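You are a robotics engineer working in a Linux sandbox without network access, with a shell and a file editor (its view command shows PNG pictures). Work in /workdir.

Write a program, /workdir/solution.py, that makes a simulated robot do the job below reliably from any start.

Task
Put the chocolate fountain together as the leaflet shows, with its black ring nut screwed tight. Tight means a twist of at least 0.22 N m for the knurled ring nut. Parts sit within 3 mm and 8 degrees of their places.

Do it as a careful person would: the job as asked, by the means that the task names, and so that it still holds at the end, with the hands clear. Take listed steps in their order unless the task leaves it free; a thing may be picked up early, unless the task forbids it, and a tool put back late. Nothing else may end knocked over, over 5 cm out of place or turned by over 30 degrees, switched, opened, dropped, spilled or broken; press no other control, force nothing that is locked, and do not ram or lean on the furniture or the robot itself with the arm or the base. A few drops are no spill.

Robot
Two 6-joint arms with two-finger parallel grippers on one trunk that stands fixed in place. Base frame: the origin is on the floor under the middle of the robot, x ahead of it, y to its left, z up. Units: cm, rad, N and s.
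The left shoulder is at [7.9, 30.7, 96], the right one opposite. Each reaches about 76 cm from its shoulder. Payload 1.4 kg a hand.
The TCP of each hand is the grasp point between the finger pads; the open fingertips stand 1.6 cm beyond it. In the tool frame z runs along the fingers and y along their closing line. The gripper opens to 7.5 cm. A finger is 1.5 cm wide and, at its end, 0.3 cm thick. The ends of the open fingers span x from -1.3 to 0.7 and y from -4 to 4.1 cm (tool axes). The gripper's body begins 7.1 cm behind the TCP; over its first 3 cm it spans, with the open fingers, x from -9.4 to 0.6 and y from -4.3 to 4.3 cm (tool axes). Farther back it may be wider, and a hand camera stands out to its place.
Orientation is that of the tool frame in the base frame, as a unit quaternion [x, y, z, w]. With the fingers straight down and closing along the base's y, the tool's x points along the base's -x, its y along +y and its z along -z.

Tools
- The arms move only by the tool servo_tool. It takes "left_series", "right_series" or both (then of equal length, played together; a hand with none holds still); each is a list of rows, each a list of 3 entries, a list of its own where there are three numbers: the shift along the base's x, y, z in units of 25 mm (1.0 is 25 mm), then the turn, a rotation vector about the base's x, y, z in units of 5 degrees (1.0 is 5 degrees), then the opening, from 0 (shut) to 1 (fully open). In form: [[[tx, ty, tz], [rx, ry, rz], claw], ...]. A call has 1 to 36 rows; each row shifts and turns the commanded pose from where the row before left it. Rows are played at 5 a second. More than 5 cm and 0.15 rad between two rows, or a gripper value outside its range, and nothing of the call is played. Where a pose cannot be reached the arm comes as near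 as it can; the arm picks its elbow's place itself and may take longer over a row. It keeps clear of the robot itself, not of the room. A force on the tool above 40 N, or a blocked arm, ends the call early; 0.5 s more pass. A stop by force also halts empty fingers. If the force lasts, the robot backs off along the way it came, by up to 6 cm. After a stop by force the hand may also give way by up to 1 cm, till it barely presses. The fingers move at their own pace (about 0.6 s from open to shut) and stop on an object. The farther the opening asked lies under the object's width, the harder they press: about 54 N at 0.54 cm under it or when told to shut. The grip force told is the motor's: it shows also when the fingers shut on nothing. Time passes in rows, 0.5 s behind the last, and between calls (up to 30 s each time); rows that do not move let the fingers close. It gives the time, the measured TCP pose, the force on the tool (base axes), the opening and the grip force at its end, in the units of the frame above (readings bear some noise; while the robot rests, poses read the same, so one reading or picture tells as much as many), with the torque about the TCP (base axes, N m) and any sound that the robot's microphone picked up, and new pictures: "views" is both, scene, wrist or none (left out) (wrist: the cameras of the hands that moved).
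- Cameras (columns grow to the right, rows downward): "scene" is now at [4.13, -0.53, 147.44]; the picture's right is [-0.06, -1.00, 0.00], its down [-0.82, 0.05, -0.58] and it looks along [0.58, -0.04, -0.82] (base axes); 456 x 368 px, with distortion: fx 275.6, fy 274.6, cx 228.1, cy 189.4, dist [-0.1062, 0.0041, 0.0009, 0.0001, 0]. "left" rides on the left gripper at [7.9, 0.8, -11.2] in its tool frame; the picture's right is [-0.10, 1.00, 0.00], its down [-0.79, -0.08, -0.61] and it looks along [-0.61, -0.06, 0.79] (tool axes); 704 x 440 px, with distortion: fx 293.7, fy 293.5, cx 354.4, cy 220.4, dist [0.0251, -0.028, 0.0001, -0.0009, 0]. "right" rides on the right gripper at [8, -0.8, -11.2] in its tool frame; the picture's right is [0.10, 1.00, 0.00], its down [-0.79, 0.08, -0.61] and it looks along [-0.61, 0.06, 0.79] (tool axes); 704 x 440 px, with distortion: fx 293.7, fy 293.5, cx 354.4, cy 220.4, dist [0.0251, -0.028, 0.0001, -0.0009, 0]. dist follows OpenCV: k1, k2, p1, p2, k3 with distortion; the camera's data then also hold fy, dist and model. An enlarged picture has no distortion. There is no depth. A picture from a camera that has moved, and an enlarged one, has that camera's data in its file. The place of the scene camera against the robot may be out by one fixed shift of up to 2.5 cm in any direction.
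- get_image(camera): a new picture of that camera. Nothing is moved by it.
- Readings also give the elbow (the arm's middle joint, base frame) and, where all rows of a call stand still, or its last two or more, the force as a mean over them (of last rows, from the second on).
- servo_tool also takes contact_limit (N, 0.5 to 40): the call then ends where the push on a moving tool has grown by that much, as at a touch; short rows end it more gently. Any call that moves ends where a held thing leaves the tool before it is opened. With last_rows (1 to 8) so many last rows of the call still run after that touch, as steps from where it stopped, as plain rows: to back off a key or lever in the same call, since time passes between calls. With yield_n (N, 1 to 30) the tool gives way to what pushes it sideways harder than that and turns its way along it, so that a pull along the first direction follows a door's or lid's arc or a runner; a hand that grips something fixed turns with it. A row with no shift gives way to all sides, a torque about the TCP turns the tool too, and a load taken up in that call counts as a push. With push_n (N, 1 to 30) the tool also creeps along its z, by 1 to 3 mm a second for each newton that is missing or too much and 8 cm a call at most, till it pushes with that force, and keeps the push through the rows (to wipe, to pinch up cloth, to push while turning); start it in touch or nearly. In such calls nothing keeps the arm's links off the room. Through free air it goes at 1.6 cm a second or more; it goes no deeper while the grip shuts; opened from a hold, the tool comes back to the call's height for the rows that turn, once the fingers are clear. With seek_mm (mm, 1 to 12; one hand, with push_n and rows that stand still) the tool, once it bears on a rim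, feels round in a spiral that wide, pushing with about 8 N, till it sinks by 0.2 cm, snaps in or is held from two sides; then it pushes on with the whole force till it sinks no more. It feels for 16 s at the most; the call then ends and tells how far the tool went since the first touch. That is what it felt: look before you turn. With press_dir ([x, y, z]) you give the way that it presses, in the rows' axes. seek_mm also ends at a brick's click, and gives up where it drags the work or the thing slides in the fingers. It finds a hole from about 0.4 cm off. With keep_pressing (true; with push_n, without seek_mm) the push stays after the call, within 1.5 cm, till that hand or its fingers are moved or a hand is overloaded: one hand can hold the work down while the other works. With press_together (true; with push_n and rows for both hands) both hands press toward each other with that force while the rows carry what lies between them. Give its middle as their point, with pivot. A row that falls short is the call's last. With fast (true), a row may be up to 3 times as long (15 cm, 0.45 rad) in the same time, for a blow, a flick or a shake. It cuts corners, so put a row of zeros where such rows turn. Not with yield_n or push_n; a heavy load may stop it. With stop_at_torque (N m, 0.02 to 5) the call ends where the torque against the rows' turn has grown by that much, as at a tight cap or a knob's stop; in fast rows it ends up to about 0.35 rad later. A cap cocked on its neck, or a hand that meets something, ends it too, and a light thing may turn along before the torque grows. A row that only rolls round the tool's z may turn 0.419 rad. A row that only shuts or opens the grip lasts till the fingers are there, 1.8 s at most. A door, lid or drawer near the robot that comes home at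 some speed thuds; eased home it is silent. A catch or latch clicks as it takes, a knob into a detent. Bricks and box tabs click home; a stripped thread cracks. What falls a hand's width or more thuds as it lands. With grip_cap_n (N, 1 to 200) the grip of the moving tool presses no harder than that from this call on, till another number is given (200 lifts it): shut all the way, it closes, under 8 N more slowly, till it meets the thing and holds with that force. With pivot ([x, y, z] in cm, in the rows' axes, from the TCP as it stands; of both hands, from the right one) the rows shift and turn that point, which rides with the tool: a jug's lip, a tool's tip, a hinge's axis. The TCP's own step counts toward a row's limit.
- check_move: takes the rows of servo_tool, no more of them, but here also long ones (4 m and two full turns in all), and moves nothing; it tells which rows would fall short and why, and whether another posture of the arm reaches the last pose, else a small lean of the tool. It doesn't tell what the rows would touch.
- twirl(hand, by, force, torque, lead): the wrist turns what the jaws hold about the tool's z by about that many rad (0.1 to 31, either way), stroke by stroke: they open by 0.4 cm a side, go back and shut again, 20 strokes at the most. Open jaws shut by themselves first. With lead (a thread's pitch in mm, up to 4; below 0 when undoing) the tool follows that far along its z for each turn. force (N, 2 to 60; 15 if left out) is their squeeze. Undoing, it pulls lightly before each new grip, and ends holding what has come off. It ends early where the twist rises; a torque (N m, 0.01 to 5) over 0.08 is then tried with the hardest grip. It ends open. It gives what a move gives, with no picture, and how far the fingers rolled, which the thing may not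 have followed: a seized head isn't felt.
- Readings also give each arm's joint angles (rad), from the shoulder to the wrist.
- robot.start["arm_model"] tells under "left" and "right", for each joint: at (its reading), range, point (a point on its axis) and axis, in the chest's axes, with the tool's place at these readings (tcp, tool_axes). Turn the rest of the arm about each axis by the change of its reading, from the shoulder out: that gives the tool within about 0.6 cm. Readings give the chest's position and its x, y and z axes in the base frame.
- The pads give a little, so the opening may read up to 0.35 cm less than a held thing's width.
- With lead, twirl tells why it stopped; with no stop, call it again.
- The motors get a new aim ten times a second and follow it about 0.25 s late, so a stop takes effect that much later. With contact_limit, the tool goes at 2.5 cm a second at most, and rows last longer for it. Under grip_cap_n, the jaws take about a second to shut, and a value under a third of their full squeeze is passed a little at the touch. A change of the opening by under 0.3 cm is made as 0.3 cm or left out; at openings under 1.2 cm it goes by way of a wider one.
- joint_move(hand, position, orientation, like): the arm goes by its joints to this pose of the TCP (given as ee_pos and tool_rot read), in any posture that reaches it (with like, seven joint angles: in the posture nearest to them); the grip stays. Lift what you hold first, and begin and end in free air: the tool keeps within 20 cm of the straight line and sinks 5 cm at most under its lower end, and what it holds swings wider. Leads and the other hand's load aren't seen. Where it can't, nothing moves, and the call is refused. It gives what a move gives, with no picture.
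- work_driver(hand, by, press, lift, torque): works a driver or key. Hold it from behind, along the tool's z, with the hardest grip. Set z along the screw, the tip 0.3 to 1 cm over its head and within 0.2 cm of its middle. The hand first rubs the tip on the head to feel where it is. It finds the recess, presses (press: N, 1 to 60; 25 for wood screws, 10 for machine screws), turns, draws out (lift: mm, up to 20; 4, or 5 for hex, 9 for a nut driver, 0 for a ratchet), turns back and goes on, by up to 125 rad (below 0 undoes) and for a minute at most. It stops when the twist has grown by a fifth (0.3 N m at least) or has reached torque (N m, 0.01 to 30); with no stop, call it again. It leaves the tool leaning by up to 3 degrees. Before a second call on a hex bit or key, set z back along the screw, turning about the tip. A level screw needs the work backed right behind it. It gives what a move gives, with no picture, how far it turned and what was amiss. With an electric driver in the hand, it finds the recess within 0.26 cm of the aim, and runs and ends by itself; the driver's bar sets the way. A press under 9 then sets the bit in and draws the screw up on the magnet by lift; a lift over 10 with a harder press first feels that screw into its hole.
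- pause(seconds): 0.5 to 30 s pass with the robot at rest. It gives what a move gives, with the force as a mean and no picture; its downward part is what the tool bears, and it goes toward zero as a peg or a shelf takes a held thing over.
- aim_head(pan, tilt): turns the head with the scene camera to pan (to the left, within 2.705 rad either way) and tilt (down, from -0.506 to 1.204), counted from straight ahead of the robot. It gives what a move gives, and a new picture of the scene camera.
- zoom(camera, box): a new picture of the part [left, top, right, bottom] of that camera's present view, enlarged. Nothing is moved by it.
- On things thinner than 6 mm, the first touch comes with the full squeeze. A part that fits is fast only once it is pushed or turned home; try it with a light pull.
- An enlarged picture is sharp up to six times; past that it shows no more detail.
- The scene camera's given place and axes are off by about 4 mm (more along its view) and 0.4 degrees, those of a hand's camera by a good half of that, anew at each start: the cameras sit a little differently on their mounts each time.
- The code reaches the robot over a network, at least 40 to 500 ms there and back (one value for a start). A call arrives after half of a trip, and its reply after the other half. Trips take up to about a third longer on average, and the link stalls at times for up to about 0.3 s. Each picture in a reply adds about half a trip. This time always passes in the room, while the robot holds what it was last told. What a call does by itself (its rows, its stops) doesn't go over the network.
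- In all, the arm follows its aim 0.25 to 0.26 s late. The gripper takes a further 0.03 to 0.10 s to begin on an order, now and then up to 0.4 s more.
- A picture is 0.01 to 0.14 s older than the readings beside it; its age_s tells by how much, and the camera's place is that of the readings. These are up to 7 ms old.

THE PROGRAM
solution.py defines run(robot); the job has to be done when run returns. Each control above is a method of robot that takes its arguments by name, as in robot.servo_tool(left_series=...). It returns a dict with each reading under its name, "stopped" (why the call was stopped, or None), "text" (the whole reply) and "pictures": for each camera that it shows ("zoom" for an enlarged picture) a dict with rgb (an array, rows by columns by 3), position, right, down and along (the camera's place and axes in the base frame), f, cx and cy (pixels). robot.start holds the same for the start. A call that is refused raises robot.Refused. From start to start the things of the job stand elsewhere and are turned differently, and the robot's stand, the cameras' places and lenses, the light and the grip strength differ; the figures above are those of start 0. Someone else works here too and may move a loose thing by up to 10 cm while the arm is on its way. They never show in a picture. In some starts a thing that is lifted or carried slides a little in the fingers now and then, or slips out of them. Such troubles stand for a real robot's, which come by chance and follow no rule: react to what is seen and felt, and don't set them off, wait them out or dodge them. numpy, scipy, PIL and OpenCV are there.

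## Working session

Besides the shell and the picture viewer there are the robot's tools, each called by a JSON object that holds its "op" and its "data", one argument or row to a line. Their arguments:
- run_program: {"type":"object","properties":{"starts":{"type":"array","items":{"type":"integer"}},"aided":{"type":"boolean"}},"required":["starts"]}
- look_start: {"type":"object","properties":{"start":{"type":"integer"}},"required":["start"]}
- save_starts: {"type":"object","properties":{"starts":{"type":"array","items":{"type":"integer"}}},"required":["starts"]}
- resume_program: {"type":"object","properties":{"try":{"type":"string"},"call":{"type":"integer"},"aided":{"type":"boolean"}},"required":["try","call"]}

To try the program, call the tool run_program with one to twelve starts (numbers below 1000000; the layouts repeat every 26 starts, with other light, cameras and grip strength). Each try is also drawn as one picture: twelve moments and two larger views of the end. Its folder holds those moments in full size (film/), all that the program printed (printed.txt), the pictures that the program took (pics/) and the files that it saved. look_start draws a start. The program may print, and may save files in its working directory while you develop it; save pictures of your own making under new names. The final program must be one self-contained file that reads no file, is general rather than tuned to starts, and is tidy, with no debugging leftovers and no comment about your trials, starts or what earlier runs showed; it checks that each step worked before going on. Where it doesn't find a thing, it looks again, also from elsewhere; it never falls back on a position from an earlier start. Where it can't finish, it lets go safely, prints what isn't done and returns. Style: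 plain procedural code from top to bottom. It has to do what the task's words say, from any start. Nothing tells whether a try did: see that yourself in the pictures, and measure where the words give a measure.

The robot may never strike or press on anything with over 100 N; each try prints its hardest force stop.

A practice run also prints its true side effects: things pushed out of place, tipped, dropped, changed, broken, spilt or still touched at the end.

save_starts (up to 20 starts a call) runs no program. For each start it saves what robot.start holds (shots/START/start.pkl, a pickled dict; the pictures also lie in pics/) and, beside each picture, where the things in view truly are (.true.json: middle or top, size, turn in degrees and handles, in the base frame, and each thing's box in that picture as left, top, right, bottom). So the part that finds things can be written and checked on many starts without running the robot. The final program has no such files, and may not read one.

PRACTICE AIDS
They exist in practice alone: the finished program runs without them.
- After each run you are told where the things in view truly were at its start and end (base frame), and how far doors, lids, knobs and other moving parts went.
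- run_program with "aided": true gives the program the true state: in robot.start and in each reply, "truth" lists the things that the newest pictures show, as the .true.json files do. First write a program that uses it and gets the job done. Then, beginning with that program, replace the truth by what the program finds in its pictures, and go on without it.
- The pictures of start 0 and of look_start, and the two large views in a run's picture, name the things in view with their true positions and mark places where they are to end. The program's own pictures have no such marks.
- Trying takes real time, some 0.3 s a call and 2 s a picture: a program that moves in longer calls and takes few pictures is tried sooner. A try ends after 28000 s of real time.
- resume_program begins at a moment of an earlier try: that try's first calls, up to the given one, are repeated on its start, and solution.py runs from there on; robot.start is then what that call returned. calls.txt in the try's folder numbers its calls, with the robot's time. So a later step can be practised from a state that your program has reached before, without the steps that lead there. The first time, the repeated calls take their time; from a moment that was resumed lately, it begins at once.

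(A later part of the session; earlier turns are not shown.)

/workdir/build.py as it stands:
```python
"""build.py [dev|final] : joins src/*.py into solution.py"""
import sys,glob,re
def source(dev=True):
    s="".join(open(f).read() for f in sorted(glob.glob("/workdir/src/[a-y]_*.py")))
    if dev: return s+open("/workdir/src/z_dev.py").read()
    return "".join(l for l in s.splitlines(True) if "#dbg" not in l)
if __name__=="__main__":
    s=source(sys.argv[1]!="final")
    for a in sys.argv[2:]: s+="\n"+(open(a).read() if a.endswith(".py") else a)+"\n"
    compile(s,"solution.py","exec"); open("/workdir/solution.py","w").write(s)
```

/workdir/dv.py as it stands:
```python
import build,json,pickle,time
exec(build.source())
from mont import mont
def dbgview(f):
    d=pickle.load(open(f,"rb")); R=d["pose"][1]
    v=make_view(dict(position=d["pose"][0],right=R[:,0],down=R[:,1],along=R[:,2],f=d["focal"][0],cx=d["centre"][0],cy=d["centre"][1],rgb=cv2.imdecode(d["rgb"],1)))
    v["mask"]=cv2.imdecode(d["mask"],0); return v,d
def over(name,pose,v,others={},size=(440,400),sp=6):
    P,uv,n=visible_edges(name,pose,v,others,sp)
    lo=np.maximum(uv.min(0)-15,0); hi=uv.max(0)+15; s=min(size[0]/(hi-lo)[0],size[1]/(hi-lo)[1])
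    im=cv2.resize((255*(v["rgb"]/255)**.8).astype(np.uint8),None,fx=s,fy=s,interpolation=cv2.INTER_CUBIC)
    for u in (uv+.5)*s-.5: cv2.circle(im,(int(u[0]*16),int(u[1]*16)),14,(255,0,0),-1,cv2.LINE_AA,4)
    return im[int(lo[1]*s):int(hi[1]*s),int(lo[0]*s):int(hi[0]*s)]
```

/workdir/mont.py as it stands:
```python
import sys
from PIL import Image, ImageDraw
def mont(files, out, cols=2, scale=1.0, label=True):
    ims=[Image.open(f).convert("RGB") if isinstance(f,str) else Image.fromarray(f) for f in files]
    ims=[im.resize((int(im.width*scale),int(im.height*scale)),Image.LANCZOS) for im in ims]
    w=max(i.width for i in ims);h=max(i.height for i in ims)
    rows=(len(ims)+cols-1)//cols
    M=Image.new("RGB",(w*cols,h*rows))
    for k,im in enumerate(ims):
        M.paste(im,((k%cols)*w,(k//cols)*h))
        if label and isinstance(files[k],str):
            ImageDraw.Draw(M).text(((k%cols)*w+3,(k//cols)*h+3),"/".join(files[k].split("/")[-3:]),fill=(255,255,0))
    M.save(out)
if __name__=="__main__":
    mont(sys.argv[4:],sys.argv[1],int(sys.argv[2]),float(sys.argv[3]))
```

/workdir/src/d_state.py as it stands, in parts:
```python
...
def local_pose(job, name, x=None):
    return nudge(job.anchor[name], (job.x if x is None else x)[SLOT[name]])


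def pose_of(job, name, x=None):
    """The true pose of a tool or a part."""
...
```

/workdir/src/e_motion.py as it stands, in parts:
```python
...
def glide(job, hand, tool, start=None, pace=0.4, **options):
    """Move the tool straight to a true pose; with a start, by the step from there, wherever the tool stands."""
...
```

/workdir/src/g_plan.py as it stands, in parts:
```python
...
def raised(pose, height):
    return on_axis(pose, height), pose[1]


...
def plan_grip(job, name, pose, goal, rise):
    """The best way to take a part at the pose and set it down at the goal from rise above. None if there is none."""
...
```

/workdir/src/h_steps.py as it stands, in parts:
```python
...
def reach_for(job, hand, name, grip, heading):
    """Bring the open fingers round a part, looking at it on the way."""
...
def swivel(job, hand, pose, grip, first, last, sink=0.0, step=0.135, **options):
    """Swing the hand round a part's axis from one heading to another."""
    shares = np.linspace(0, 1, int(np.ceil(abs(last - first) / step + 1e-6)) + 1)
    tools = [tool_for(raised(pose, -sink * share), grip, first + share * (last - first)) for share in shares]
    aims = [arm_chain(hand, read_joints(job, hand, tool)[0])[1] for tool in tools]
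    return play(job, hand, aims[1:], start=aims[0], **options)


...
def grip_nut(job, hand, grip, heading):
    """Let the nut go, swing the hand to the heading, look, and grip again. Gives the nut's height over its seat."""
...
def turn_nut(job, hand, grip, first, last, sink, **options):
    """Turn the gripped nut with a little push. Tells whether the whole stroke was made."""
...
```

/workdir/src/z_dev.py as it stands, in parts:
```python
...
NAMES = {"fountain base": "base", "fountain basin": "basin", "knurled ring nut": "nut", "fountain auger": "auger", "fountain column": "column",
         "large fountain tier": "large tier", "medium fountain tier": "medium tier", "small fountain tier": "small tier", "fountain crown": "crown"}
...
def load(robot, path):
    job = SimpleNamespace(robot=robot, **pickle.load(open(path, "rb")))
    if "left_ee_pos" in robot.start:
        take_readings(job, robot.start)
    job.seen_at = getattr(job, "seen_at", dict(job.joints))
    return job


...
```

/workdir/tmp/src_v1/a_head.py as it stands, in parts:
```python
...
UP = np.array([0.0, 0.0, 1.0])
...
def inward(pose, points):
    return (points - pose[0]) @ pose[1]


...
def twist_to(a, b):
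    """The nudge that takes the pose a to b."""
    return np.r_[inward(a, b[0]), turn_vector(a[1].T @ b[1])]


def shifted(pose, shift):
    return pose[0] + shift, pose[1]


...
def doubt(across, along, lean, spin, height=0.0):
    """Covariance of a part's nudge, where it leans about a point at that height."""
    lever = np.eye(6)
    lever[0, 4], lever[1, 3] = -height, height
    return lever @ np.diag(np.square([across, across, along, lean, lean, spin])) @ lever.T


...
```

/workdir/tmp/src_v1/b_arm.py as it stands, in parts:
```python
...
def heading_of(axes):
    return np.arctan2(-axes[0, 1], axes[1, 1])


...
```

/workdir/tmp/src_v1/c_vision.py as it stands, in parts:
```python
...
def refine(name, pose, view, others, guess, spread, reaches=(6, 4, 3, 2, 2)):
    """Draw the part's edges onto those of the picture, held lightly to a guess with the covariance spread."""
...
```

```bash
cd /workdir; grep -v "^      .* s0\.\|look .* s:" runs/020_start0/log.txt | cut -c1-150 | head -330 | tail -300 | grep -v "step\|travel" | head -150
```

```text
  105 pressed 0.78 at -0.06  [-1.37, 1.3, -2.04]
  108 look 23 l: basin s0.66 n361 odd1.0 d0.16 0.3deg 
  108 SEATED basin [ 0.01 -0.05  0.01] 0.2 deg
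  108 SAVED 9
  116 TAKE nut left tilt 0.45 heading -0.30 [39.4 19.6 77. ]
  123 look 32 l: nut s0.54 n280 odd2.3 d1.00 1.1deg 
  127 look 33 l: nut s0.51 n392 odd1.2 d0.21 0.2deg 
  133 grip 5.58 53.8
  134 look 34 l: nut s0.56 n351 odd0.6 d0.12 0.1deg 
  134 in hand [0.09 0.16 0.11] [ 0.1 -0.1 -0. ]
  134 carry merit 1.55 heading -0.88
  140 look 35 l: nut s0.57 n351 odd0.1 d0.00 0.0deg 
  140 in hand [-0.  0.  0.] [0. 0. 0.]
  140 look 37 l: nut s0.59 n257 odd0.3 d0.02 0.0deg 
  140 off [0.47 0.18 6.04]
  148 look 39 l: nut s0.58 n234 odd0.4 d0.01 0.1deg 
  148 off [0.05 0.08 2.82]
  158 pressed 0.82 at 1.85 sank [-1.7, 1.26, -1.01]
  164 pressed 0.64 at 0.81  [-0.15, 0.38, 0.64]
  168 look 40 l: nut s0.65 n318 odd0.8 d0.16 0.1deg 
  168 SEATED nut [-0.03  0.03  0.81] 0.1 deg
  168 SAVED 8
  185 look 48 r: nut s0.65 n249 odd1.5 d0.56 0.2deg 
  187 look 49 r: nut s0.64 n335 odd0.6 d0.12 0.0deg 
  192 SCREW right tilt 0.30 range 2.01 -0.79
  196 look 50 r: basin s0.64 n64 odd2.0 d0.43 0.2deg 
  207 turn z 0.79 lean 0.3 h -0.768 [ 0.01 -0.02  0.79] [-2.63, -0.78, 0.65] [-0.49, 0.33, 0.06] 5.64
  215 look 51 r: basin s0.59 n66 odd0.6 d0.05 0.0deg 
  227 turn z 0.74 lean 0.2 h -0.765 [ 0.01 -0.02  0.74] [-1.69, -0.65, 0.02] [-0.32, 0.5, 0.03] 5.67
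  234 look 52 r: basin s0.46 n63 odd0.8 d0.03 0.2deg 
  245 turn z 0.69 lean 0.1 h -0.765 [ 0.01 -0.01  0.69] [-2.51, -0.75, 0.79] [-0.45, 0.55, 0.01] 5.55
  253 look 53 r: basin s0.48 n62 odd1.7 d0.13 0.1deg 
  265 turn z 0.62 lean 0.2 h -0.768 [ 0.01 -0.02  0.62] [-2.65, -1.03, -0.17] [-0.35, 0.22, 0.05] 5.61
  272 look 54 r: basin s0.46 n34 odd1.1 d0.08 0.0deg 
  283 turn z 0.57 lean 0.1 h -0.765 [ 0.01 -0.01  0.57] [-2.76, -0.34, 1.18] [-0.47, 0.36, 0.06] 5.67
  290 look 55 r: basin s0.51 n42 odd0.8 d0.04 0.1deg 
  300 turn z 0.52 lean 0.0 h -0.775 [ 0.   -0.01  0.52] [-0.89, 0.06, 1.34] [-0.45, 0.58, 0.07] 5.64
  308 look 56 r: basin s0.57 n31 odd1.2 d0.06 0.2deg 
  319 turn z 0.47 lean 0.0 h -0.764 [ 0.01 -0.02  0.47] [-3.72, -0.96, 0.39] [-0.56, -0.03, 0.04] 5.55
  326 look 57 r: basin s0.57 n20 odd0.5 d0.02 0.0deg 
  336 turn z 0.39 lean 0.1 h -0.773 [ 0.   -0.01  0.39] [-0.48, 0.48, 0.98] [-0.4, 0.37, 0.07] 5.67
  344 look 58 r: basin s0.53 n14 odd0.6 d0.04 0.1deg 
  352 turn z 0.35 lean 0.1 h -0.774 [ 0.01 -0.01  0.35] [-2.54, -1.0, 0.46] [-0.45, 0.39, 0.09] 5.67
  360 look 59 r: basin s0.58 n18 odd0.2 d0.01 0.0deg 
  371 turn z 0.29 lean 0.0 h -0.764 [ 0.01 -0.01  0.29] [-2.94, -0.73, 0.26] [-0.47, 0.2, 0.04] 5.52
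  379 look 60 r: nut s0.56 n345 odd0.5 d0.06 0.1deg 
  390 turn z 0.23 lean 0.1 h -0.763 [ 0.   -0.01  0.23] [-2.12, -0.94, 0.99] [-0.45, 0.38, 0.05] 5.64
  397 look 61 r: basin s0.56 n16 odd0.2 d0.01 0.0deg 
  406 turn z 0.18 lean 0.1 h -0.772 [ 0.01 -0.02  0.18] [1.02, 1.97, 1.78] [-0.48, 0.53, 0.05] 5.67
  413 look 62 r: nut s0.64 n307 odd0.9 d0.07 0.1deg 
  425 turn z 0.12 lean 0.1 h -0.768 [ 0.01 -0.02  0.12] [-0.5, 0.62, 0.23] [-0.32, 0.31, 0.07] 5.55
  433 look 63 r: nut s0.60 n304 odd0.7 d0.07 0.2deg 
  442    move r 23 [-0.01  0.22  0.06] [-19.8  -0.7 -61.1] [0.8, 1.3, 0.0] stopped in row 15 (right hand): the torque grew by the amount asked; the co
  442    TEXT stopped in row 15 (right hand): the torque grew by the amount asked; the commanded pose is now the measured one
  442 turn z 0.06 lean 0.1 h 0.327 [ 0.01 -0.02  0.06] [0.8, 1.3, 0.0] [0.12, 0.04, -0.16] 5.61
  445 look 64 r: nut s0.52 n281 odd2.1 d0.42 0.2deg 
  455    move r 32 [ 0.04 -0.17  0.  ] [ -5.2  -0.2 -16.2] [-1.2, -0.3, 0.6] stopped in row 9 (right hand): the torque grew by the amount asked; the c
  455    TEXT stopped in row 9 (right hand): the torque grew by the amount asked; the commanded pose is now the measured one
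  455 turn z 0.02 lean 0.1 h 0.757 [-0.   -0.    0.02] [-1.2, -0.3, 0.6] [-0.09, -0.13, 0.0] 5.55
  458 look 65 r: basin s0.45 n14 odd1.2 d0.07 0.2deg 
  464    move r 32 [ 0.06 -0.16 -0.02] [ -5.8   0.1 -18.7] [0.3, 0.0, 0.5] stopped in row 5 (right hand): the torque grew by the amount asked; the com
  464    TEXT stopped in row 5 (right hand): the torque grew by the amount asked; the commanded pose is now the measured one
  464 turn z 0.02 lean 0.0 h 0.801 [-0.01 -0.    0.02] [0.3, 0.0, 0.5] [-0.05, -0.01, 0.0] 5.64
  468 SAVED 7
  475 TAKE auger right tilt 0.75 heading -0.18 [ 57.3 -39.1  76.2]
  482 look 73 r: auger s0.54 n309 odd1.4 d0.34 0.6deg 
  485 look 74 r: auger s0.54 n339 odd0.5 d0.06 0.2deg 
  490 grip 0.84 54.0
  492 look 75 r: auger s0.52 n300 odd1.0 d0.07 0.7deg 
  492 in hand [-0.02 -0.21  0.07] [-0.  -0.9  0. ]
  492 carry merit 2.00 heading 0.61
  498 look 76 r: auger s0.55 n301 odd0.3 d0.02 0.1deg 
  498 in hand [-0.   -0.01 -0.  ] [ 0.1  0.1 -0. ]
  498 look 78 r: auger s0.56 n301 odd0.5 d0.03 0.1deg 
  498 off [ 0.11 -0.41  6.68]
  507 look 80 r: auger s0.54 n302 odd0.6 d0.03 0.1deg 
  507 off [-0.06  0.08  3.48]
  524 pressed 0.67 at 1.42 sank [-1.51, -0.41, -0.8]
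  530 pressed 0.68 at -0.17  [-2.4, -1.44, -1.0]
  533 look 81 r: auger s0.44 n327 odd1.1 d0.18 0.5deg 
  533 SEATED auger [ 0.02  0.02 -0.01] 0.4 deg
  533 SAVED 6
  540 TAKE column right tilt 1.31 heading -0.09 [ 77.2 -36.4  75.1]
  548 look 88 r: colum s0.48 n163 odd1.0 d0.53 0.2deg 
  550 look 89 r: colum s0.45 n187 odd1.4 d0.24 0.4deg 
  556 grip 3.42 53.7
  558 look 90 r: colum s0.46 n162 odd1.0 d0.15 0.5deg 
  558 in hand [ 0.01 -0.2  -0.26] [ 0.5 -0.3 -0. ]
  558 carry merit 1.85 heading 0.61
  566 look 91 r: colum s0.44 n170 odd0.5 d0.04 0.1deg 
  566 in hand [ 0.02 -0.02 -0.01] [ 0.1 -0.1 -0. ]
  566 look 93 r: colum s0.39 n194 odd0.3 d0.01 0.1deg 
  566 off [ 0.82 -0.45 20.26]
  576 look 95 r: colum s0.43 n194 odd0.4 d0.01 0.1deg 
  576 off [-0.12  0.08 16.32]
  611 pressed 0.77 at -0.15  [1.4, 1.09, -2.85]
  615 look 96 r: colum s0.57 n164 odd1.3 d0.31 0.7deg 
  615 SEATED column [0.   0.01 0.02] 0.4 deg
  615 SAVED 5
  623 TAKE large tier right tilt 0.92 heading -0.07 [ 62.8 -22.5  76.5]
  630 look 102 r: large s0.63 n424 odd1.8 d0.22 0.9deg 
  634 look 103 r: large s0.52 n471 odd0.4 d0.06 0.1deg 
  640 grip 4.23 54.0
  642 look 104 r: large s0.46 n381 odd0.5 d0.10 0.1deg 
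  642 in hand [ 0.02 -0.21 -0.06] [-0.1  0.5 -0. ]
  642 carry merit -0.04 heading 1.61
  642 TROUBLE 
  645 carry merit -0.04 heading 1.61
  645 TROUBLE 
  645 carry merit 1.78 heading 1.18
  656 look 106 r: large s0.47 n403 odd0.1 d0.00 0.1deg 
  656 in hand [-0.  0. -0.] [-0.  -0.1  0. ]
  668 pressed 0.68 at 0.51  [-1.06, -1.66, -1.16]
  683 TAKE large tier left tilt 0.92 heading -1.31 [39.8 19.3 76.2]
  691 look 112 l: large s0.60 n427 odd2.8 d0.91 1.4deg 
  695 look 113 l: large s0.53 n480 odd0.5 d0.12 0.1deg 
  699 grip 4.2 53.5
  701 look 114 l: large s0.40 n380 odd0.9 d0.18 0.1deg 
  701 in hand [-0.21  0.17 -0.06] [ 0.4 -0.2 -0. ]
  701 carry merit 1.43 heading -0.68
  708 look 115 l: large s0.50 n403 odd0.1 d0.01 0.1deg 
  708 in hand [-0.   -0.   -0.01] [ 0.1 -0.1  0. ]
  708 look 117 l: large s0.53 n362 odd0.2 d0.01 0.0deg 
  708 off [ 0.12  0.46 14.31]
  717 look 119 l: large s0.46 n361 odd0.3 d0.01 0.0deg 
  717 off [-0.11 -0.11 12.04]
  748 pressed 0.96 at -0.26  [-1.49, 1.22, -0.27]
  751 look 120 l: large s0.54 n393 odd0.8 d0.13 0.4deg 
  751 SEATED large tier [-0.    0.01 -0.08] 0.2 deg
  751 SAVED 4
  760 TAKE medium tier right tilt 0.80 heading 0.28 [ 43.7 -27.   76.4]
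  767 look 125 r: mediu s0.67 n419 odd1.2 d0.18 0.7deg 
  771 look 126 r: mediu s0.63 n487 odd0.4 d0.06 0.1deg 
  777 grip 4.2 54.1
  779 look 127 r: mediu s0.53 n405 odd1.0 d0.21 0.1deg 
  779 in hand [ 0.12 -0.2   0.06] [-0.1 -0.2  0. ]
  779 carry merit 1.75 heading 0.61
  785 look 128 r: mediu s0.50 n420 odd0.2 d0.00 0.1deg 
  785 in hand [-0. -0. -0.] [ 0.  0. -0.]
  785 look 130 r: mediu s0.50 n367 odd0.2 d0.01 0.0deg 
  785 off [ 0.24 -0.18 11.86]
  794 look 132 r: mediu s0.50 n367 odd0.3 d0.00 0.1deg 
  794 off [-0.1   0.08  8.94]
```

```bash
cd /workdir; grep -n "" runs/020_start11/log.txt | sed -n 1,75p | cut -c1-150 | grep -v travel; grep -n "turn z 0.[01]\|move\|pressed\|SEATED" runs/020_start11/log.txt | cut -c1-150; grep -B14 -A12 "pressed 0.82 at 1.85" runs/020_start0/log.txt | cut -c1-120
```

```text
1:    8 SAVED 10
2:    8 base hit 0.46 [56.3 14.  75.4]
3:    8 look 1 s: base s0.55 n518 odd0.3 d0.15 0.2deg 
4:    8 hits basin 0.74 (58,38) nut 0.50 (39,38) nut 0.35 (80,4) auger 0.47 (51,-19) auger 0.46 (52,-20) colum 0.52 (77,-18) large 0.64 (64,-7) large 
5:    8 look 2 s: basin s0.83 n499 odd0.1 d0.04 0.1deg 
6:    8 look 3 s: large s0.71 n300 odd0.2 d0.14 0.2deg 
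7:    8 look 4 s: colum s0.56 n147 odd1.2 d0.79 0.1deg 
8:    8 look 5 s: mediu s0.61 n325 odd0.1 d0.06 0.3deg 
9:    8 look 6 s: nut s0.49 n156 odd1.0 d0.77 0.9deg 
10:    8 look 7 s: small s0.49 n244 odd0.3 d0.18 0.5deg 
11:    8 look 8 s: auger s0.47 n265 odd1.6 d1.07 0.2deg 
12:    8 look 9 s: crown s0.29 n159 odd0.0 d0.37 11.6deg REJECTED
13:    8 look 10 s: crown s0.27 n148 odd0.0 d0.51 6.2deg REJECTED
14:    8 hits crown 0.37 (44,55) crown 0.36 (81,3) crown 0.31 (79,19)
15:    8 look 11 s: crown s0.52 n149 odd1.0 d0.80 1.5deg 
17:   59 look 12 l: base s0.40 n193 odd0.0 d2.08 2.3deg REJECTED
18:           basin s0.70 n211 odd1.7 d2.55 2.4deg 
19:           large s0.42 n33 odd0.5 d0.61 0.1deg 
20:           mediu s0.52 n103 odd0.7 d0.19 0.3deg 
21:           small s0.34 n64 odd0.0 d0.04 0.2deg REJECTED
23:   65 look 13 s: base s0.55 n518 odd0.1 d0.02 0.0deg 
25:   72 look 14 r: base s0.42 n222 odd2.5 d2.06 4.4deg 
26:           basin s0.37 n81 odd0.0 d0.47 0.3deg REJECTED
27:           large s0.63 n142 odd1.2 d0.37 0.5deg 
28:           mediu s0.68 n85 odd0.9 d0.06 0.3deg 
29:           colum s0.54 n70 odd1.7 d0.18 0.1deg 
31:   79 look 15 s: base s0.55 n518 odd0.4 d0.11 0.0deg 
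32:   79 TAKE basin left tilt 0.33 heading 0.56 [58.4 38.3 76.3]
34:   84 look 16 l: basin s0.72 n490 odd2.0 d1.07 0.5deg 
35:   89 look 17 l: basin s0.05 n443 odd0.0 d1.05 0.4deg REJECTED
36:   89 look 18 l: basin s0.06 n396 odd0.0 d2.02 1.3deg REJECTED
37:   89 TROUBLE 
39:   98 look 19 s: base s0.55 n518 odd0.3 d0.09 0.0deg 
40:   98 look 20 s: basin s0.06 n499 odd0.0 d2.24 0.7deg REJECTED
41:   98 look 21 s: nut s0.44 n156 odd0.4 d0.30 0.4deg 
42:   98 look 22 s: auger s0.48 n265 odd0.8 d0.54 0.1deg 
43:   98 look 23 s: colum s0.57 n147 odd1.0 d0.62 0.2deg 
44:   98 look 24 s: large s0.70 n300 odd0.2 d0.13 0.1deg 
45:   98 look 25 s: mediu s0.61 n325 odd0.0 d0.03 0.1deg 
46:   98 look 26 s: small s0.50 n244 odd0.1 d0.06 0.0deg 
47:   98 look 27 s: crown s0.54 n149 odd0.6 d0.53 0.1deg 
48:   98 hits basin 0.77 (52,43) basin 0.76 (52,43)
49:   98 look 28 s: basin s0.84 n500 odd0.1 d0.05 0.1deg 
50:   98 hits
52:  109 look 29 l: base s0.41 n186 odd0.2 d0.53 0.5deg 
53:           basin s0.69 n115 odd0.2 d0.09 0.1deg 
54:           large s0.41 n78 odd0.8 d0.16 0.1deg 
55:           mediu s0.51 n100 odd0.9 d0.15 0.4deg 
56:           small s0.33 n66 odd0.0 d0.05 0.1deg REJECTED
57:           colum s0.26 n13 odd0.0 d0.38 0.1deg REJECTED
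59:  115 look 30 s: base s0.55 n518 odd0.2 d0.06 0.0deg 
60:  115 TAKE basin left tilt 0.33 heading 0.48 [51.9 43.  76.3]
62:  120 look 31 l: basin s0.80 n479 odd1.3 d0.70 0.5deg 
63:  122 look 32 l: basin s0.70 n462 odd1.0 d0.16 0.1deg 
64:  128 grip 0.49 52.0
65:  129 look 33 l: basin s0.65 n400 odd4.7 d1.02 2.4deg 
66:  129 in hand [-0.68 -0.19  0.08] [-2.5  1.5 -0.1]
67:  129 carry merit 2.00 heading 0.09
69:  134 look 34 l: basin s0.59 n400 odd0.6 d0.05 0.1deg 
70:  134 in hand [-0.03  0.01  0.02] [ 0.1  0.1 -0. ]
71:  134 look 35 s: base s0.45 n238 odd0.5 d0.04 0.1deg 
72:           basin s0.68 n436 odd0.7 d0.10 0.3deg 
73:  134 look 36 l: basin s0.59 n400 odd0.3 d0.01 0.1deg 
74:           base s0.51 n169 odd0.8 d0.04 0.2deg 
75:  134 off [0.64 0.57 6.6 ]
97:  162 pressed 0.68 at -0.02  [-2.37, 0.49, -1.27]
100:  166 SEATED basin [-0.03 -0.04 -0.01] 0.1 deg
147:  221 pressed 0.74 at 1.74 sank [-1.09, 0.19, 0.09]
152:  227 pressed 1.15 at 0.71  [-1.58, 0.77, -1.36]
156:  231 SEATED nut [-0.02  0.01  0.8 ] 0.1 deg
219:  480 turn z 0.18 lean 0.0 h -1.704 [-0.01 -0.01  0.18] [-2.56, -0.43, 1.33] [0.05, 0.58, 0.07] 5.67
223:  496 turn z 0.13 lean 0.1 h -1.699 [-0.01 -0.    0.13] [-0.04, -0.82, 0.92] [0.07, 0.61, 0.01] 5.68
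227:  513 turn z 0.08 lean 0.1 h -1.689 [-0.01 -0.01  0.08] [-3.09, -1.59, 0.68] [0.19, 0.61, 0.06] 5.67
231:  526    move l 23 [-0.43 -0.64 -0.02] [ -62.5    1.8 -131. ] [-4.0, 2.9, -1.9] stopped in row 3 (left hand): the torque grew by the amount asked;
233:  526 turn z 0.02 lean 0.2 h 0.826 [-0.01 -0.01  0.02] [-4.0, 2.9, -1.9] [-0.13, -0.22, -0.29] 5.59
237:  541    move l 32 [-0.05 -0.3   0.23] [ -7.9  -0.4 -17.6] [0.7, -2.2, 0.0] stopped in row 5 (left hand): the torque grew by the amount asked; the
239:  541 turn z 0.01 lean 0.1 h -0.173 [-0.   -0.    0.01] [0.7, -2.2, 0.0] [0.19, -0.12, 0.07] 5.55
243:  552    move l 32 [-0.08 -0.19 -0.02] [ -8.4   0.2 -18.5] [-0.6, -1.2, 0.4] stopped in row 4 (left hand): the torque grew by the amount asked; th
245:  552 turn z 0.01 lean 0.0 h -0.155 [-0.01 -0.    0.01] [-0.6, -1.2, 0.4] [0.25, -0.18, 0.01] 5.54
295:  620 pressed 0.84 at 1.42 sank [-0.62, 1.22, -1.03]
301:  628 pressed 0.69 at -0.08  [0.16, 0.44, -0.2]
304:  631 SEATED auger [0.   0.01 0.05] 0.2 deg
364:  702 pressed 0.69 at 4.76 sank [-0.85, -0.55, -1.19]
379:  722 pressed 0.80 at -0.43  [-0.18, -0.18, -0.2]
382:  725 SEATED column [ 0.01  0.   -0.48] 0.3 deg
451:  812 pressed 0.81 at 0.03  [-1.38, 0.32, -0.77]
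456:  815 SEATED large tier [ 0.    0.02 -0.08] 0.4 deg
523:  891 pressed 0.67 at -0.12  [0.58, -0.07, 0.17]
528:  895 SEATED medium tier [ 0.   -0.01 -0.07] 0.5 deg
593:  968 pressed 0.83 at 0.03  [-0.88, 0.33, 0.08]
598:  972 SEATED small tier [-0.01 -0.   -0.  ] 0.3 deg
658: 1026 pressed 0.83 at 0.03  [-0.81, 0.57, -1.64]
662: 1030 SEATED crown [-0.02  0.01 -0.03] 0.3 deg
  148    step [-0.08, -0.01, 2.79] 0.4deg [1.07, -0.47, 0.75]
  148 look 38 s: basin s0.56 n268 odd0.4 d0.01 0.1deg 
           base s0.39 n35 odd0.8 d0.02 0.1deg 
           nut s0.55 n63 odd1.7 d0.14 0.0deg 
  148 look 39 l: nut s0.58 n234 odd0.4 d0.01 0.1deg 
           basin s0.59 n346 odd1.7 d0.06 0.1deg 
           base s0.39 n70 odd0.7 d0.00 0.1deg 
  148 off [0.05 0.08 2.82]
  150    step [-0.13, 0.04, 2.23] 0.3deg [-2.16, 1.37, -0.42]
  152    step [-0.07, -0.01, 2.03] 0.3deg [-0.11, 0.54, 0.98]
  153    step [0.06, -0.05, 1.88] 0.1deg [0.28, -0.21, 1.65]
  154    step [0.05, -0.05, 1.85] 0.1deg [0.09, 0.23, 3.83]
  156    stepw [0.06, 0.01, 1.76] 0.1deg [-0.43, 1.52, 2.42]
  157    stepw [-0.02, -0.05, 1.52] 0.1deg [0.81, -0.35, 0.44]
  158 pressed 0.82 at 1.85 sank [-1.7, 1.26, -1.01]
  159    step [0.02, -0.06, 1.43] 0.0deg [0.25, 0.51, 0.93]
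  160    step [-0.02, -0.01, 0.97] 0.2deg [0.26, -0.02, 0.37]
  162    step [0.0, 0.0, 0.82] 0.2deg [-0.26, 0.48, 2.33]
  163    step [-0.01, -0.02, 0.81] 0.2deg [0.72, -0.59, 5.02]
  164 pressed 0.64 at 0.81  [-0.15, 0.38, 0.64]
  168 look 40 l: nut s0.65 n318 odd0.8 d0.16 0.1deg 
           basin s0.73 n160 odd1.8 d0.14 0.1deg 
           base s0.55 n194 odd1.0 d0.03 0.2deg 
  168 SEATED nut [-0.03  0.03  0.81] 0.1 deg
  168 SAVED 8
  168 travel left height 93 short -1.2 ends 3.2 6.0
  176 look 41 s: nut s0.43 n152 odd1.4 d0.21 0.6deg 
```

```bash
cd /workdir; sed -n '305,384p' runs/020_start11/log.txt | cut -c1-130 | grep -v "travel\|look .* s: \(nut\|large\|med\|small\|crown\)"
```

```text
  631 SAVED 6
  640 look 99 s: auger s0.48 n248 odd1.4 d0.18 0.5deg 
           nut s0.49 n86 odd0.8 d0.10 0.2deg 
           basin s0.75 n449 odd1.9 d0.21 0.1deg 
           base s0.51 n154 odd2.4 d0.04 0.2deg 
  640 look 100 s: colum s0.56 n147 odd0.1 d0.05 0.1deg 
  640 TAKE column right tilt 1.45 heading 0.16 [ 77.9 -18.1  74.9]
  649 look 105 r: colum s0.61 n144 odd2.1 d1.33 0.3deg 
  652 look 106 r: colum s0.53 n182 odd1.0 d0.21 0.3deg 
  657 grip 3.44 51.8
  658 look 107 r: colum s0.38 n121 odd1.5 d0.27 0.5deg 
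  658 in hand [-0.03  0.04  0.22] [ 0.3 -0.2 -0. ]
  658 carry merit 1.95 heading 0.72
  666 look 108 r: colum s0.36 n122 odd1.0 d0.15 0.5deg 
  666 in hand [-0.   -0.01  0.09] [ 0.2 -0.5 -0. ]
  666 look 109 s: auger s0.44 n124 odd0.4 d0.03 0.2deg 
           nut s0.46 n36 odd0.6 d0.03 0.0deg 
           basin s0.66 n229 odd1.2 d0.10 0.1deg 
           base s0.40 n66 odd0.7 d0.02 0.1deg 
           colum s0.51 n47 odd1.6 d0.54 0.7deg 
  666 look 110 r: colum s0.28 n179 odd0.0 d0.09 0.4deg REJECTED
  666 off [3.900e-01 2.000e-02 2.061e+01]
  670    step [-0.07, 0.06, 17.45] 0.5deg [1.94, 1.35, 0.04]
  672    step [-0.0, 0.02, 16.92] 0.3deg [1.97, 1.8, 0.29]
  673    step [-0.1, -0.04, 16.33] 0.4deg [3.37, 2.22, 0.14]
  673 look 111 s: auger s0.45 n127 odd0.4 d0.01 0.1deg 
           nut s0.54 n43 odd0.7 d0.03 0.1deg 
           basin s0.70 n232 odd1.2 d0.13 0.1deg 
           base s0.38 n80 odd0.9 d0.03 0.1deg 
           colum s0.55 n44 odd1.0 d0.11 0.1deg 
  673 look 112 r: colum s0.26 n179 odd0.0 d0.08 0.5deg REJECTED
  673 off [-0.11 -0.12 16.26]
  675    step [-0.05, 0.04, 15.9] 0.0deg [1.88, 1.38, -0.53]
  677    step [-0.04, 0.01, 15.64] 0.2deg [0.95, 1.05, -0.15]
  678    step [0.01, 0.04, 15.48] 0.3deg [1.1, 1.01, -0.27]
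  679    step [-0.04, 0.02, 15.08] 0.3deg [0.65, 0.28, 0.17]
  680    step [0.03, 0.04, 15.03] 0.5deg [-0.32, -0.53, -0.67]
  682    step [0.05, 0.06, 14.8] 0.4deg [-0.95, -0.38, 0.0]
  683    step [0.01, -0.06, 14.46] 0.2deg [1.25, 0.79, -0.17]
  684    step [-0.01, -0.03, 14.1] 0.0deg [-0.08, -0.13, -0.14]
  686    step [0.04, -0.1, 13.16] 0.1deg [0.0, 0.04, 0.7]
  687    step [-0.06, -0.13, 12.09] 0.2deg [0.25, 0.26, 0.03]
  688    step [0.04, 0.06, 11.3] 0.3deg [0.48, 0.32, 0.27]
  690    step [0.06, -0.02, 10.1] 0.2deg [-0.42, -0.68, 0.07]
  691    step [0.0, -0.04, 9.05] 0.1deg [0.19, 0.38, 0.02]
  692    step [-0.04, -0.04, 8.01] 0.1deg [0.38, 0.05, -0.11]
  694    step [-0.03, 0.0, 7.08] 0.0deg [0.24, -0.05, 0.18]
  695    step [0.01, 0.14, 6.23] 0.1deg [0.27, 0.42, 0.38]
  696    step [0.01, 0.06, 5.36] 0.2deg [0.72, 0.33, 0.35]
  697    step [0.14, 0.06, 4.76] 0.8deg [0.35, 0.89, 0.94]
  699    stepw [0.11, 0.08, 4.73] 1.1deg [-1.4, -1.3, -0.5]
  700    stepw [0.17, -0.0, 4.39] 1.0deg [-2.21, -2.11, -0.64]
  702 pressed 0.69 at 4.76 sank [-0.85, -0.55, -1.19]
  703    step [0.14, 0.02, 3.9] 0.5deg [-0.57, -0.45, -0.03]
  705    step [0.18, 0.02, 2.9] 0.4deg [0.41, 0.6, 0.15]
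  706    step [0.12, 0.17, 2.77] 0.6deg [0.78, -0.09, 0.66]
  707    step [0.13, 0.2, 2.67] 0.6deg [-0.62, -0.46, 0.44]
  708    step [0.17, 0.15, 2.29] 0.5deg [-0.67, -0.55, 0.07]
  710    step [0.14, 0.12, 1.97] 0.3deg [-0.54, -0.78, 0.45]
  711    step [0.29, 0.24, 1.81] 0.7deg [-0.47, -0.28, 1.39]
  712    step [0.31, 0.24, 1.49] 0.8deg [1.16, 1.07, 0.34]
  714    step [0.33, 0.19, 0.83] 0.6deg [0.03, -0.35, 0.57]
  715    step [0.31, 0.17, 0.37] 0.4deg [1.04, 1.12, 0.43]
  716    step [0.36, 0.17, -0.03] 0.6deg [1.96, 1.49, 0.04]
  718    step [0.34, 0.19, -0.39] 0.7deg [1.04, 0.2, 1.59]
  719    step [0.38, 0.21, -0.41] 0.9deg [-0.33, -0.47, 2.07]
  720    step [0.41, 0.27, -0.43] 1.1deg [-1.51, -1.34, 2.57]
  722 pressed 0.80 at -0.43  [-0.18, -0.18, -0.2]
  725 look 113 r: colum s0.38 n180 odd1.9 d0.75 0.3deg 
           basin s0.18 n64 odd0.0 d0.35 0.7deg REJECTED
  725 SEATED column [ 0.01  0.   -0.48] 0.3 deg
  725 SAVED 5
```

```bash
cd /workdir; python mont.py tmp/a.png 3 0.85 runs/020_start11/dbg/{107,108,110,111,112,113}.jpg
```

```text
(no output)
```

View /workdir/tmp/a.png

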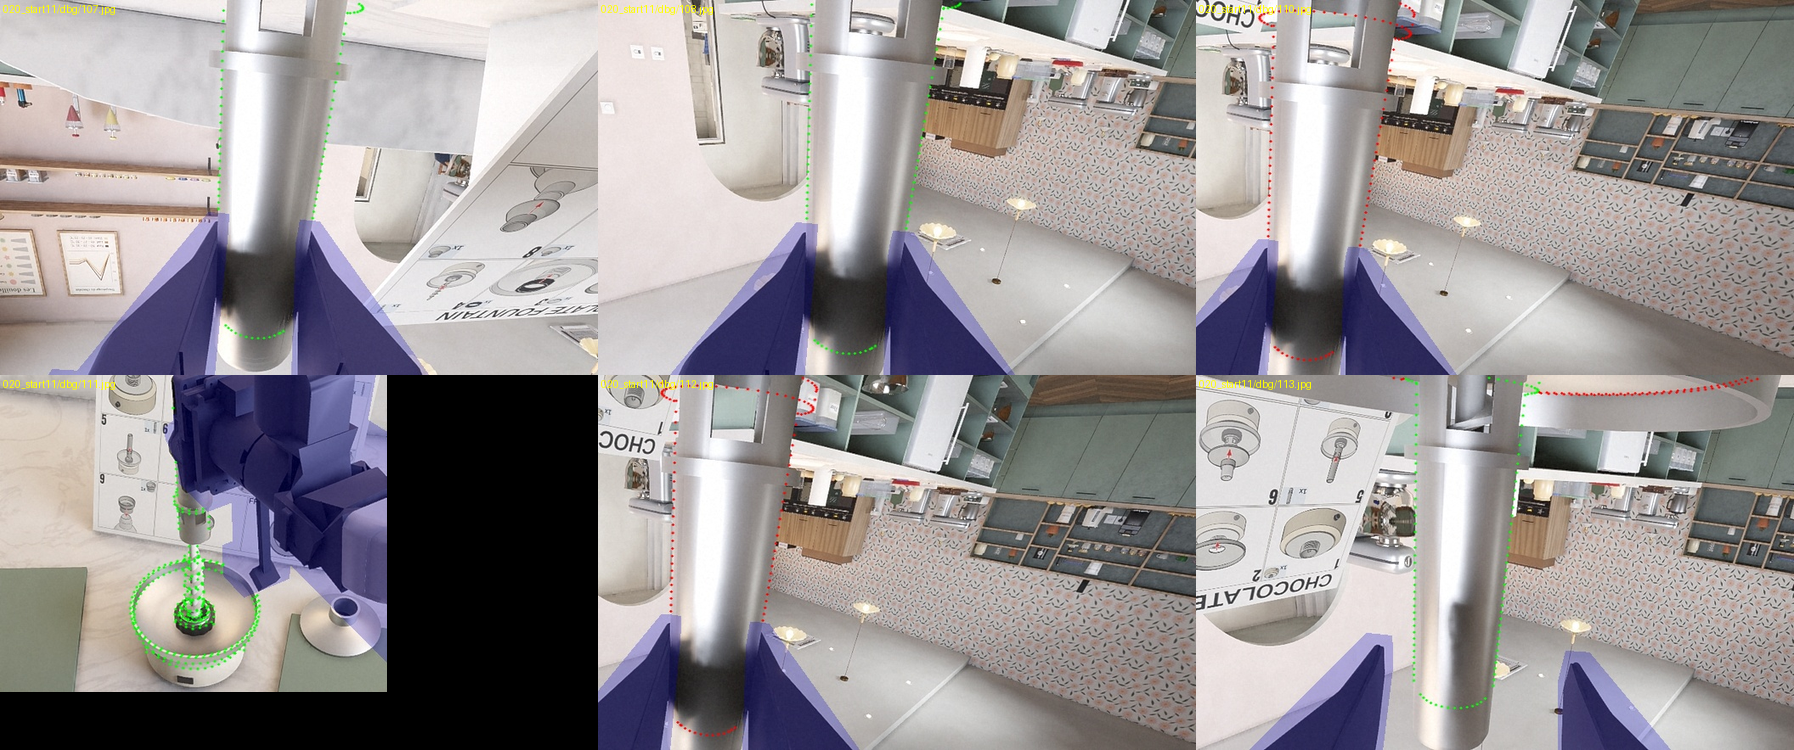

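```bash
cd /workdir; cat > t15.py <<'E'
exec(open("dv.py").read())
out=[]
for i in (105,106,107,113):
    v,d=dbgview("runs/020_start11/dbg/%03d.pkl"%i); g=d["guess"]
    sc=[]
    for dz in np.arange(-1,3.1,.5):
        q=raised(d["parts"]["column"],dz); m=refine("column",q,v,{},q,doubt(.3,.3,.03,.003)); sc.append((round(m["score"],2),round(inward(g,m["pose"][0])[2],2),m["pose"]))
    print(i,[(float(a),float(b)) for a,b,c in sc])
    b=max(sc,key=lambda s:s[0]); print(np.round(twist_to(g,b[2]),3))
    out+=[over("column",d["parts"]["column"],v,size=(300,440)),over("column",b[2],v,size=(300,440))]
mont(out,"tmp/a.png",8,1)
E
python t15.py; grep "look .* r:" runs/020_start11/log.txt | cut -c1-100
```

```text
105 [(0.32, -0.8), (0.32, -0.36), (0.33, 0.2), (0.33, 0.56), (0.29, 1.03), (0.26, 1.53), (0.22, 2.11), (0.21, 2.61), (0.22, 3.11)]
[-0.393  0.025  0.198  0.003 -0.002  0.   ]
106 [(0.56, -1.09), (0.57, -0.51), (0.53, -0.05), (0.45, 0.49), (0.48, 0.96), (0.56, 1.38), (0.4, 2.03), (0.39, 2.47), (0.39, 3.02)]
[ 0.078 -0.174 -0.515  0.003 -0.006  0.   ]
107 [(0.44, -1.29), (0.46, -0.84), (0.38, -0.26), (0.29, 0.25), (0.27, 0.79), (0.23, 1.21), (0.27, 1.68), (0.25, 2.29), (0.24, 2.77)]
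[ 0.027 -0.059 -0.836 -0.005 -0.    -0.   ]
113 [(0.1, -1.16), (0.09, -0.64), (0.1, -0.18), (0.11, 0.34), (0.11, 0.88), (0.16, 1.32), (0.17, 1.82), (0.13, 2.25), (0.14, 2.93)]
[ 0.201 -0.211  1.824 -0.021  0.008  0.   ]
   72 look 14 r: base s0.42 n222 odd2.5 d2.06 4.4deg 
  649 look 105 r: colum s0.61 n144 odd2.1 d1.33 0.3deg 
  652 look 106 r: colum s0.53 n182 odd1.0 d0.21 0.3deg 
  658 look 107 r: colum s0.38 n121 odd1.5 d0.27 0.5deg 
  666 look 108 r: colum s0.36 n122 odd1.0 d0.15 0.5deg 
  666 look 110 r: colum s0.28 n179 odd0.0 d0.09 0.4deg REJECTED
  673 look 112 r: colum s0.26 n179 odd0.0 d0.08 0.5deg REJECTED
  725 look 113 r: colum s0.38 n180 odd1.9 d0.75 0.3deg 
```

View /workdir/tmp/a.png

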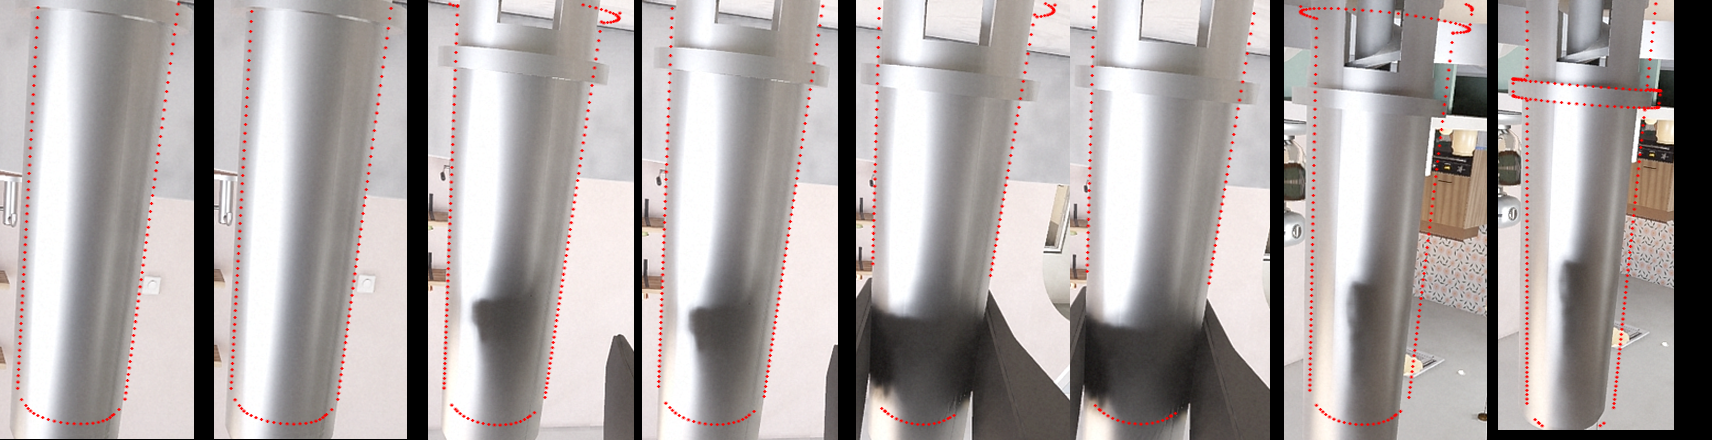

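```bash
cd /workdir; grep "SAVED 7\|SCREW" runs/020_start11/log.txt; awk '$2>550 && $2<560' runs/020_start11/calls.txt; cat > e9.py <<'E'
def steps(job, hand, grip, h, d, n, tag):
    pose = raised(pose_of(job, "base"), local_pose(job, "nut")[0][2]); out=[]
    h0 = heading_of(pose_of(job, hand)[1])
    out.append("%.2f" % job.reply[hand + "_torque"][2])
    for i in range(n):
        swivel(job, hand, pose, grip, h + d * i, h + d * (i + 1))
        out.append("%.3f:%.2f" % (heading_of(pose_of(job, hand)[1]) - h0, job.reply[hand + "_torque"][2]))
    print(tag, *out)
    return h + d * n
def yaw(job):
    T = {NAMES[t["name"]]: t for t in job.robot.get_image(camera="scene")["truth"] if t["name"] in NAMES}
    print("   yaw", *["%s %s" % (n, T[n]["yaw"]) for n in ("base", "basin", "nut") if n in T])
def run(robot):
    job = load(robot, "/workdir/runs/020_start11/job_7.pkl")
    hand, grip, heading = plan_grip(job, "nut", pose_of(job, "nut"), pose_of(job, "nut"), 3)
    reach_for(job, hand, "nut", grip, heading)
    yaw(job)
    h = steps(job, hand, grip, heading, -0.025, 5, "open cw")
    h = steps(job, hand, grip, h, 0.025, 5, "open ccw")
    grip_nut(job, hand, grip, heading); yaw(job)
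    glide(job, hand, shifted(pose_of(job, hand), -0.8 * UP))
    h = steps(job, hand, grip, heading, 0.025, 10, "undo"); yaw(job)
    grip_nut(job, hand, grip, heading + 0.2)
    for k in range(2):
        h = heading_of(pose_of(job, hand)[1])
        print("slow", turn_nut(job, hand, grip, h, h - 0.35, 0.8, step=0.012, stop_at_torque=0.3), job.reply["stopped"], job.reply[hand + "_torque"]); yaw(job)
    grip_nut(job, hand, grip, heading); yaw(job)
    glide(job, hand, shifted(pose_of(job, hand), -0.8 * UP))
    h = steps(job, hand, grip, heading, 0.025, 10, "undo"); yaw(job)
    h = steps(job, hand, grip, h, -0.025, 18, "tighten"); yaw(job)
    print(job.reply["text"][-300:])
E
python build.py dev e9.py
```

```text
  257 SCREW left tilt 0.45 range 0.99 -1.71
  556 SAVED 7
316 550.5 s servo_tool
317 552.1 s servo_tool
318 553.8 s servo_tool
319 555.7 s servo_tool
```

{"op": "resume_program", "data": {
  "try": "020_start11",
  "call": 319,
  "aided": true
}}

```text
start 11: the program ran to its end; ended at 669 s after 88 calls; force stops 0; side effects: wj ring is still touched; picture: runs/021_start11/film.png
truly, at the start (base frame, cm): fountain base middle [56.1, 13.6, 78.3], turned 92.0 degrees; fountain basin middle [57.9, 37.9, 76.7], turned 78.0 degrees; fountain auger middle [51.4, -19.8, 82.8], turned -90.0 degrees; fountain column middle [76.6, -18.3, 82.1], turned 100.0 degrees; large fountain tier middle [63.9, -7.4, 77.1], turned 16.0 degrees; medium fountain tier middle [37.4, -1.1, 76.9], turned 139.0 degrees; small fountain tier middle [42.4, -16.8, 77.1], turned 101.0 degrees; fountain crown middle [43.5, 55.8, 76.3], turned -141.0 degrees; knurled ring nut middle [38.1, 37.7, 75.8], turned 162.0 degrees; green draining board middle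 [50.2, 43.3, 74.5], turned -77.0 degrees; green peg board middle [49.9, -12.3, 75.3], turned -90.0 degrees
truly, at the end (base frame, cm): fountain base middle [55.8, 13.7, 78.3], turned 88.0 degrees; fountain basin middle [55.6, 13.6, 81.9], turned 65.0 degrees; fountain auger middle [51.4, -19.8, 82.8], turned -90.0 degrees; fountain column middle [76.6, -18.3, 82.1], turned 100.0 degrees; large fountain tier middle [63.9, -7.4, 77.1], turned 16.0 degrees; medium fountain tier middle [37.4, -1.1, 76.9], turned 139.0 degrees; small fountain tier middle [42.4, -16.8, 77.1], turned 101.0 degrees; fountain crown middle [43.5, 55.8, 76.3], turned -141.0 degrees; knurled ring nut middle [55.5, 13.7, 81.4], turned 124.0 degrees; green peg board middle [49.9, -12.3, 75.3], turned -90.0 degrees; leaflet middle [85.7, 15.1, 87.3], turned -92.0 degrees; green draining board middle [50.2, 43.3, 74.5], turned -77.0 degrees
   yaw base 92.0 basin 69.0 nut 128.0
open cw -0.02 -0.023:0.01 -0.044:0.00 -0.071:0.00 -0.098:0.05 -0.119:0.03
open ccw 0.03 0.010:-0.01 0.034:-0.03 0.059:-0.05 0.088:0.00 0.113:-0.01
   yaw base 92.0 basin 69.0 nut 128.0
undo 0.00 0.003:-0.21 0.004:-0.42 0.023:-0.48 0.058:-0.41 0.089:-0.35 0.128:-0.22 0.151:-0.14 0.181:-0.09 0.216:-0.06 0.238:-0.05
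   yaw base 92.0 basin 69.0 nut 141.0
slow False stopped in row 17 (left hand): the torque grew by the amount asked; the commanded pose is now the measured one [-0.05, 0.01, -0.03]
   yaw base 92.0 basin 69.0 nut 132.0
slow False stopped in row 5 (left hand): the torque grew by the amount asked; the commanded pose is now the measured one [-0.05, 0.02, 0.03]
   yaw base 92.0 basin 69.0 nut 132.0
   yaw base 92.0 basin 69.0 nut 132.0
undo -0.03 0.002:-0.15 0.008:-0.28 0.035:-0.27 0.066:-0.22 0.095:-0.14 0.127:-0.10 0.161:-0.06 0.183:-0.01 0.205:-0.08 0.232:-0.04
   yaw base 92.0 basin 69.0 nut 145.0
tighten -0.04 -0.004:0.04 -0.020:0.06 -0.050:0.00 -0.074:0.03 -0.099:0.08 -0.123:0.10 -0.144:0.11 -0.162:0.09 -0.191:0.19 -0.204:0.24 -0.225:0.25 -0.249:0.40 -0.264:0.42 -0.282:0.48 -0.305:0.52 -0.333:0.51 -0.362:0.48 -0.385:0.49
   yaw base 88.0 basin 65.0 nut 124.0
int angles: [-1.264, -0.063, 0.0, 1.665, 1.119, 1.522, -0.033]
right_elbow: [6.1, -30.29, 122.31]
left joints allow a turn about the tool's z of: [1.92, -2.269]
chest position: [-0.02, -0.01, 95.99]
chest axes: [[1.0, 0.0, 0.0001], [0.0, 1.0, 0.0], [-0.0001, 0.0, 1.0]]
head pan, tilt: [0.211, 1.042]
```

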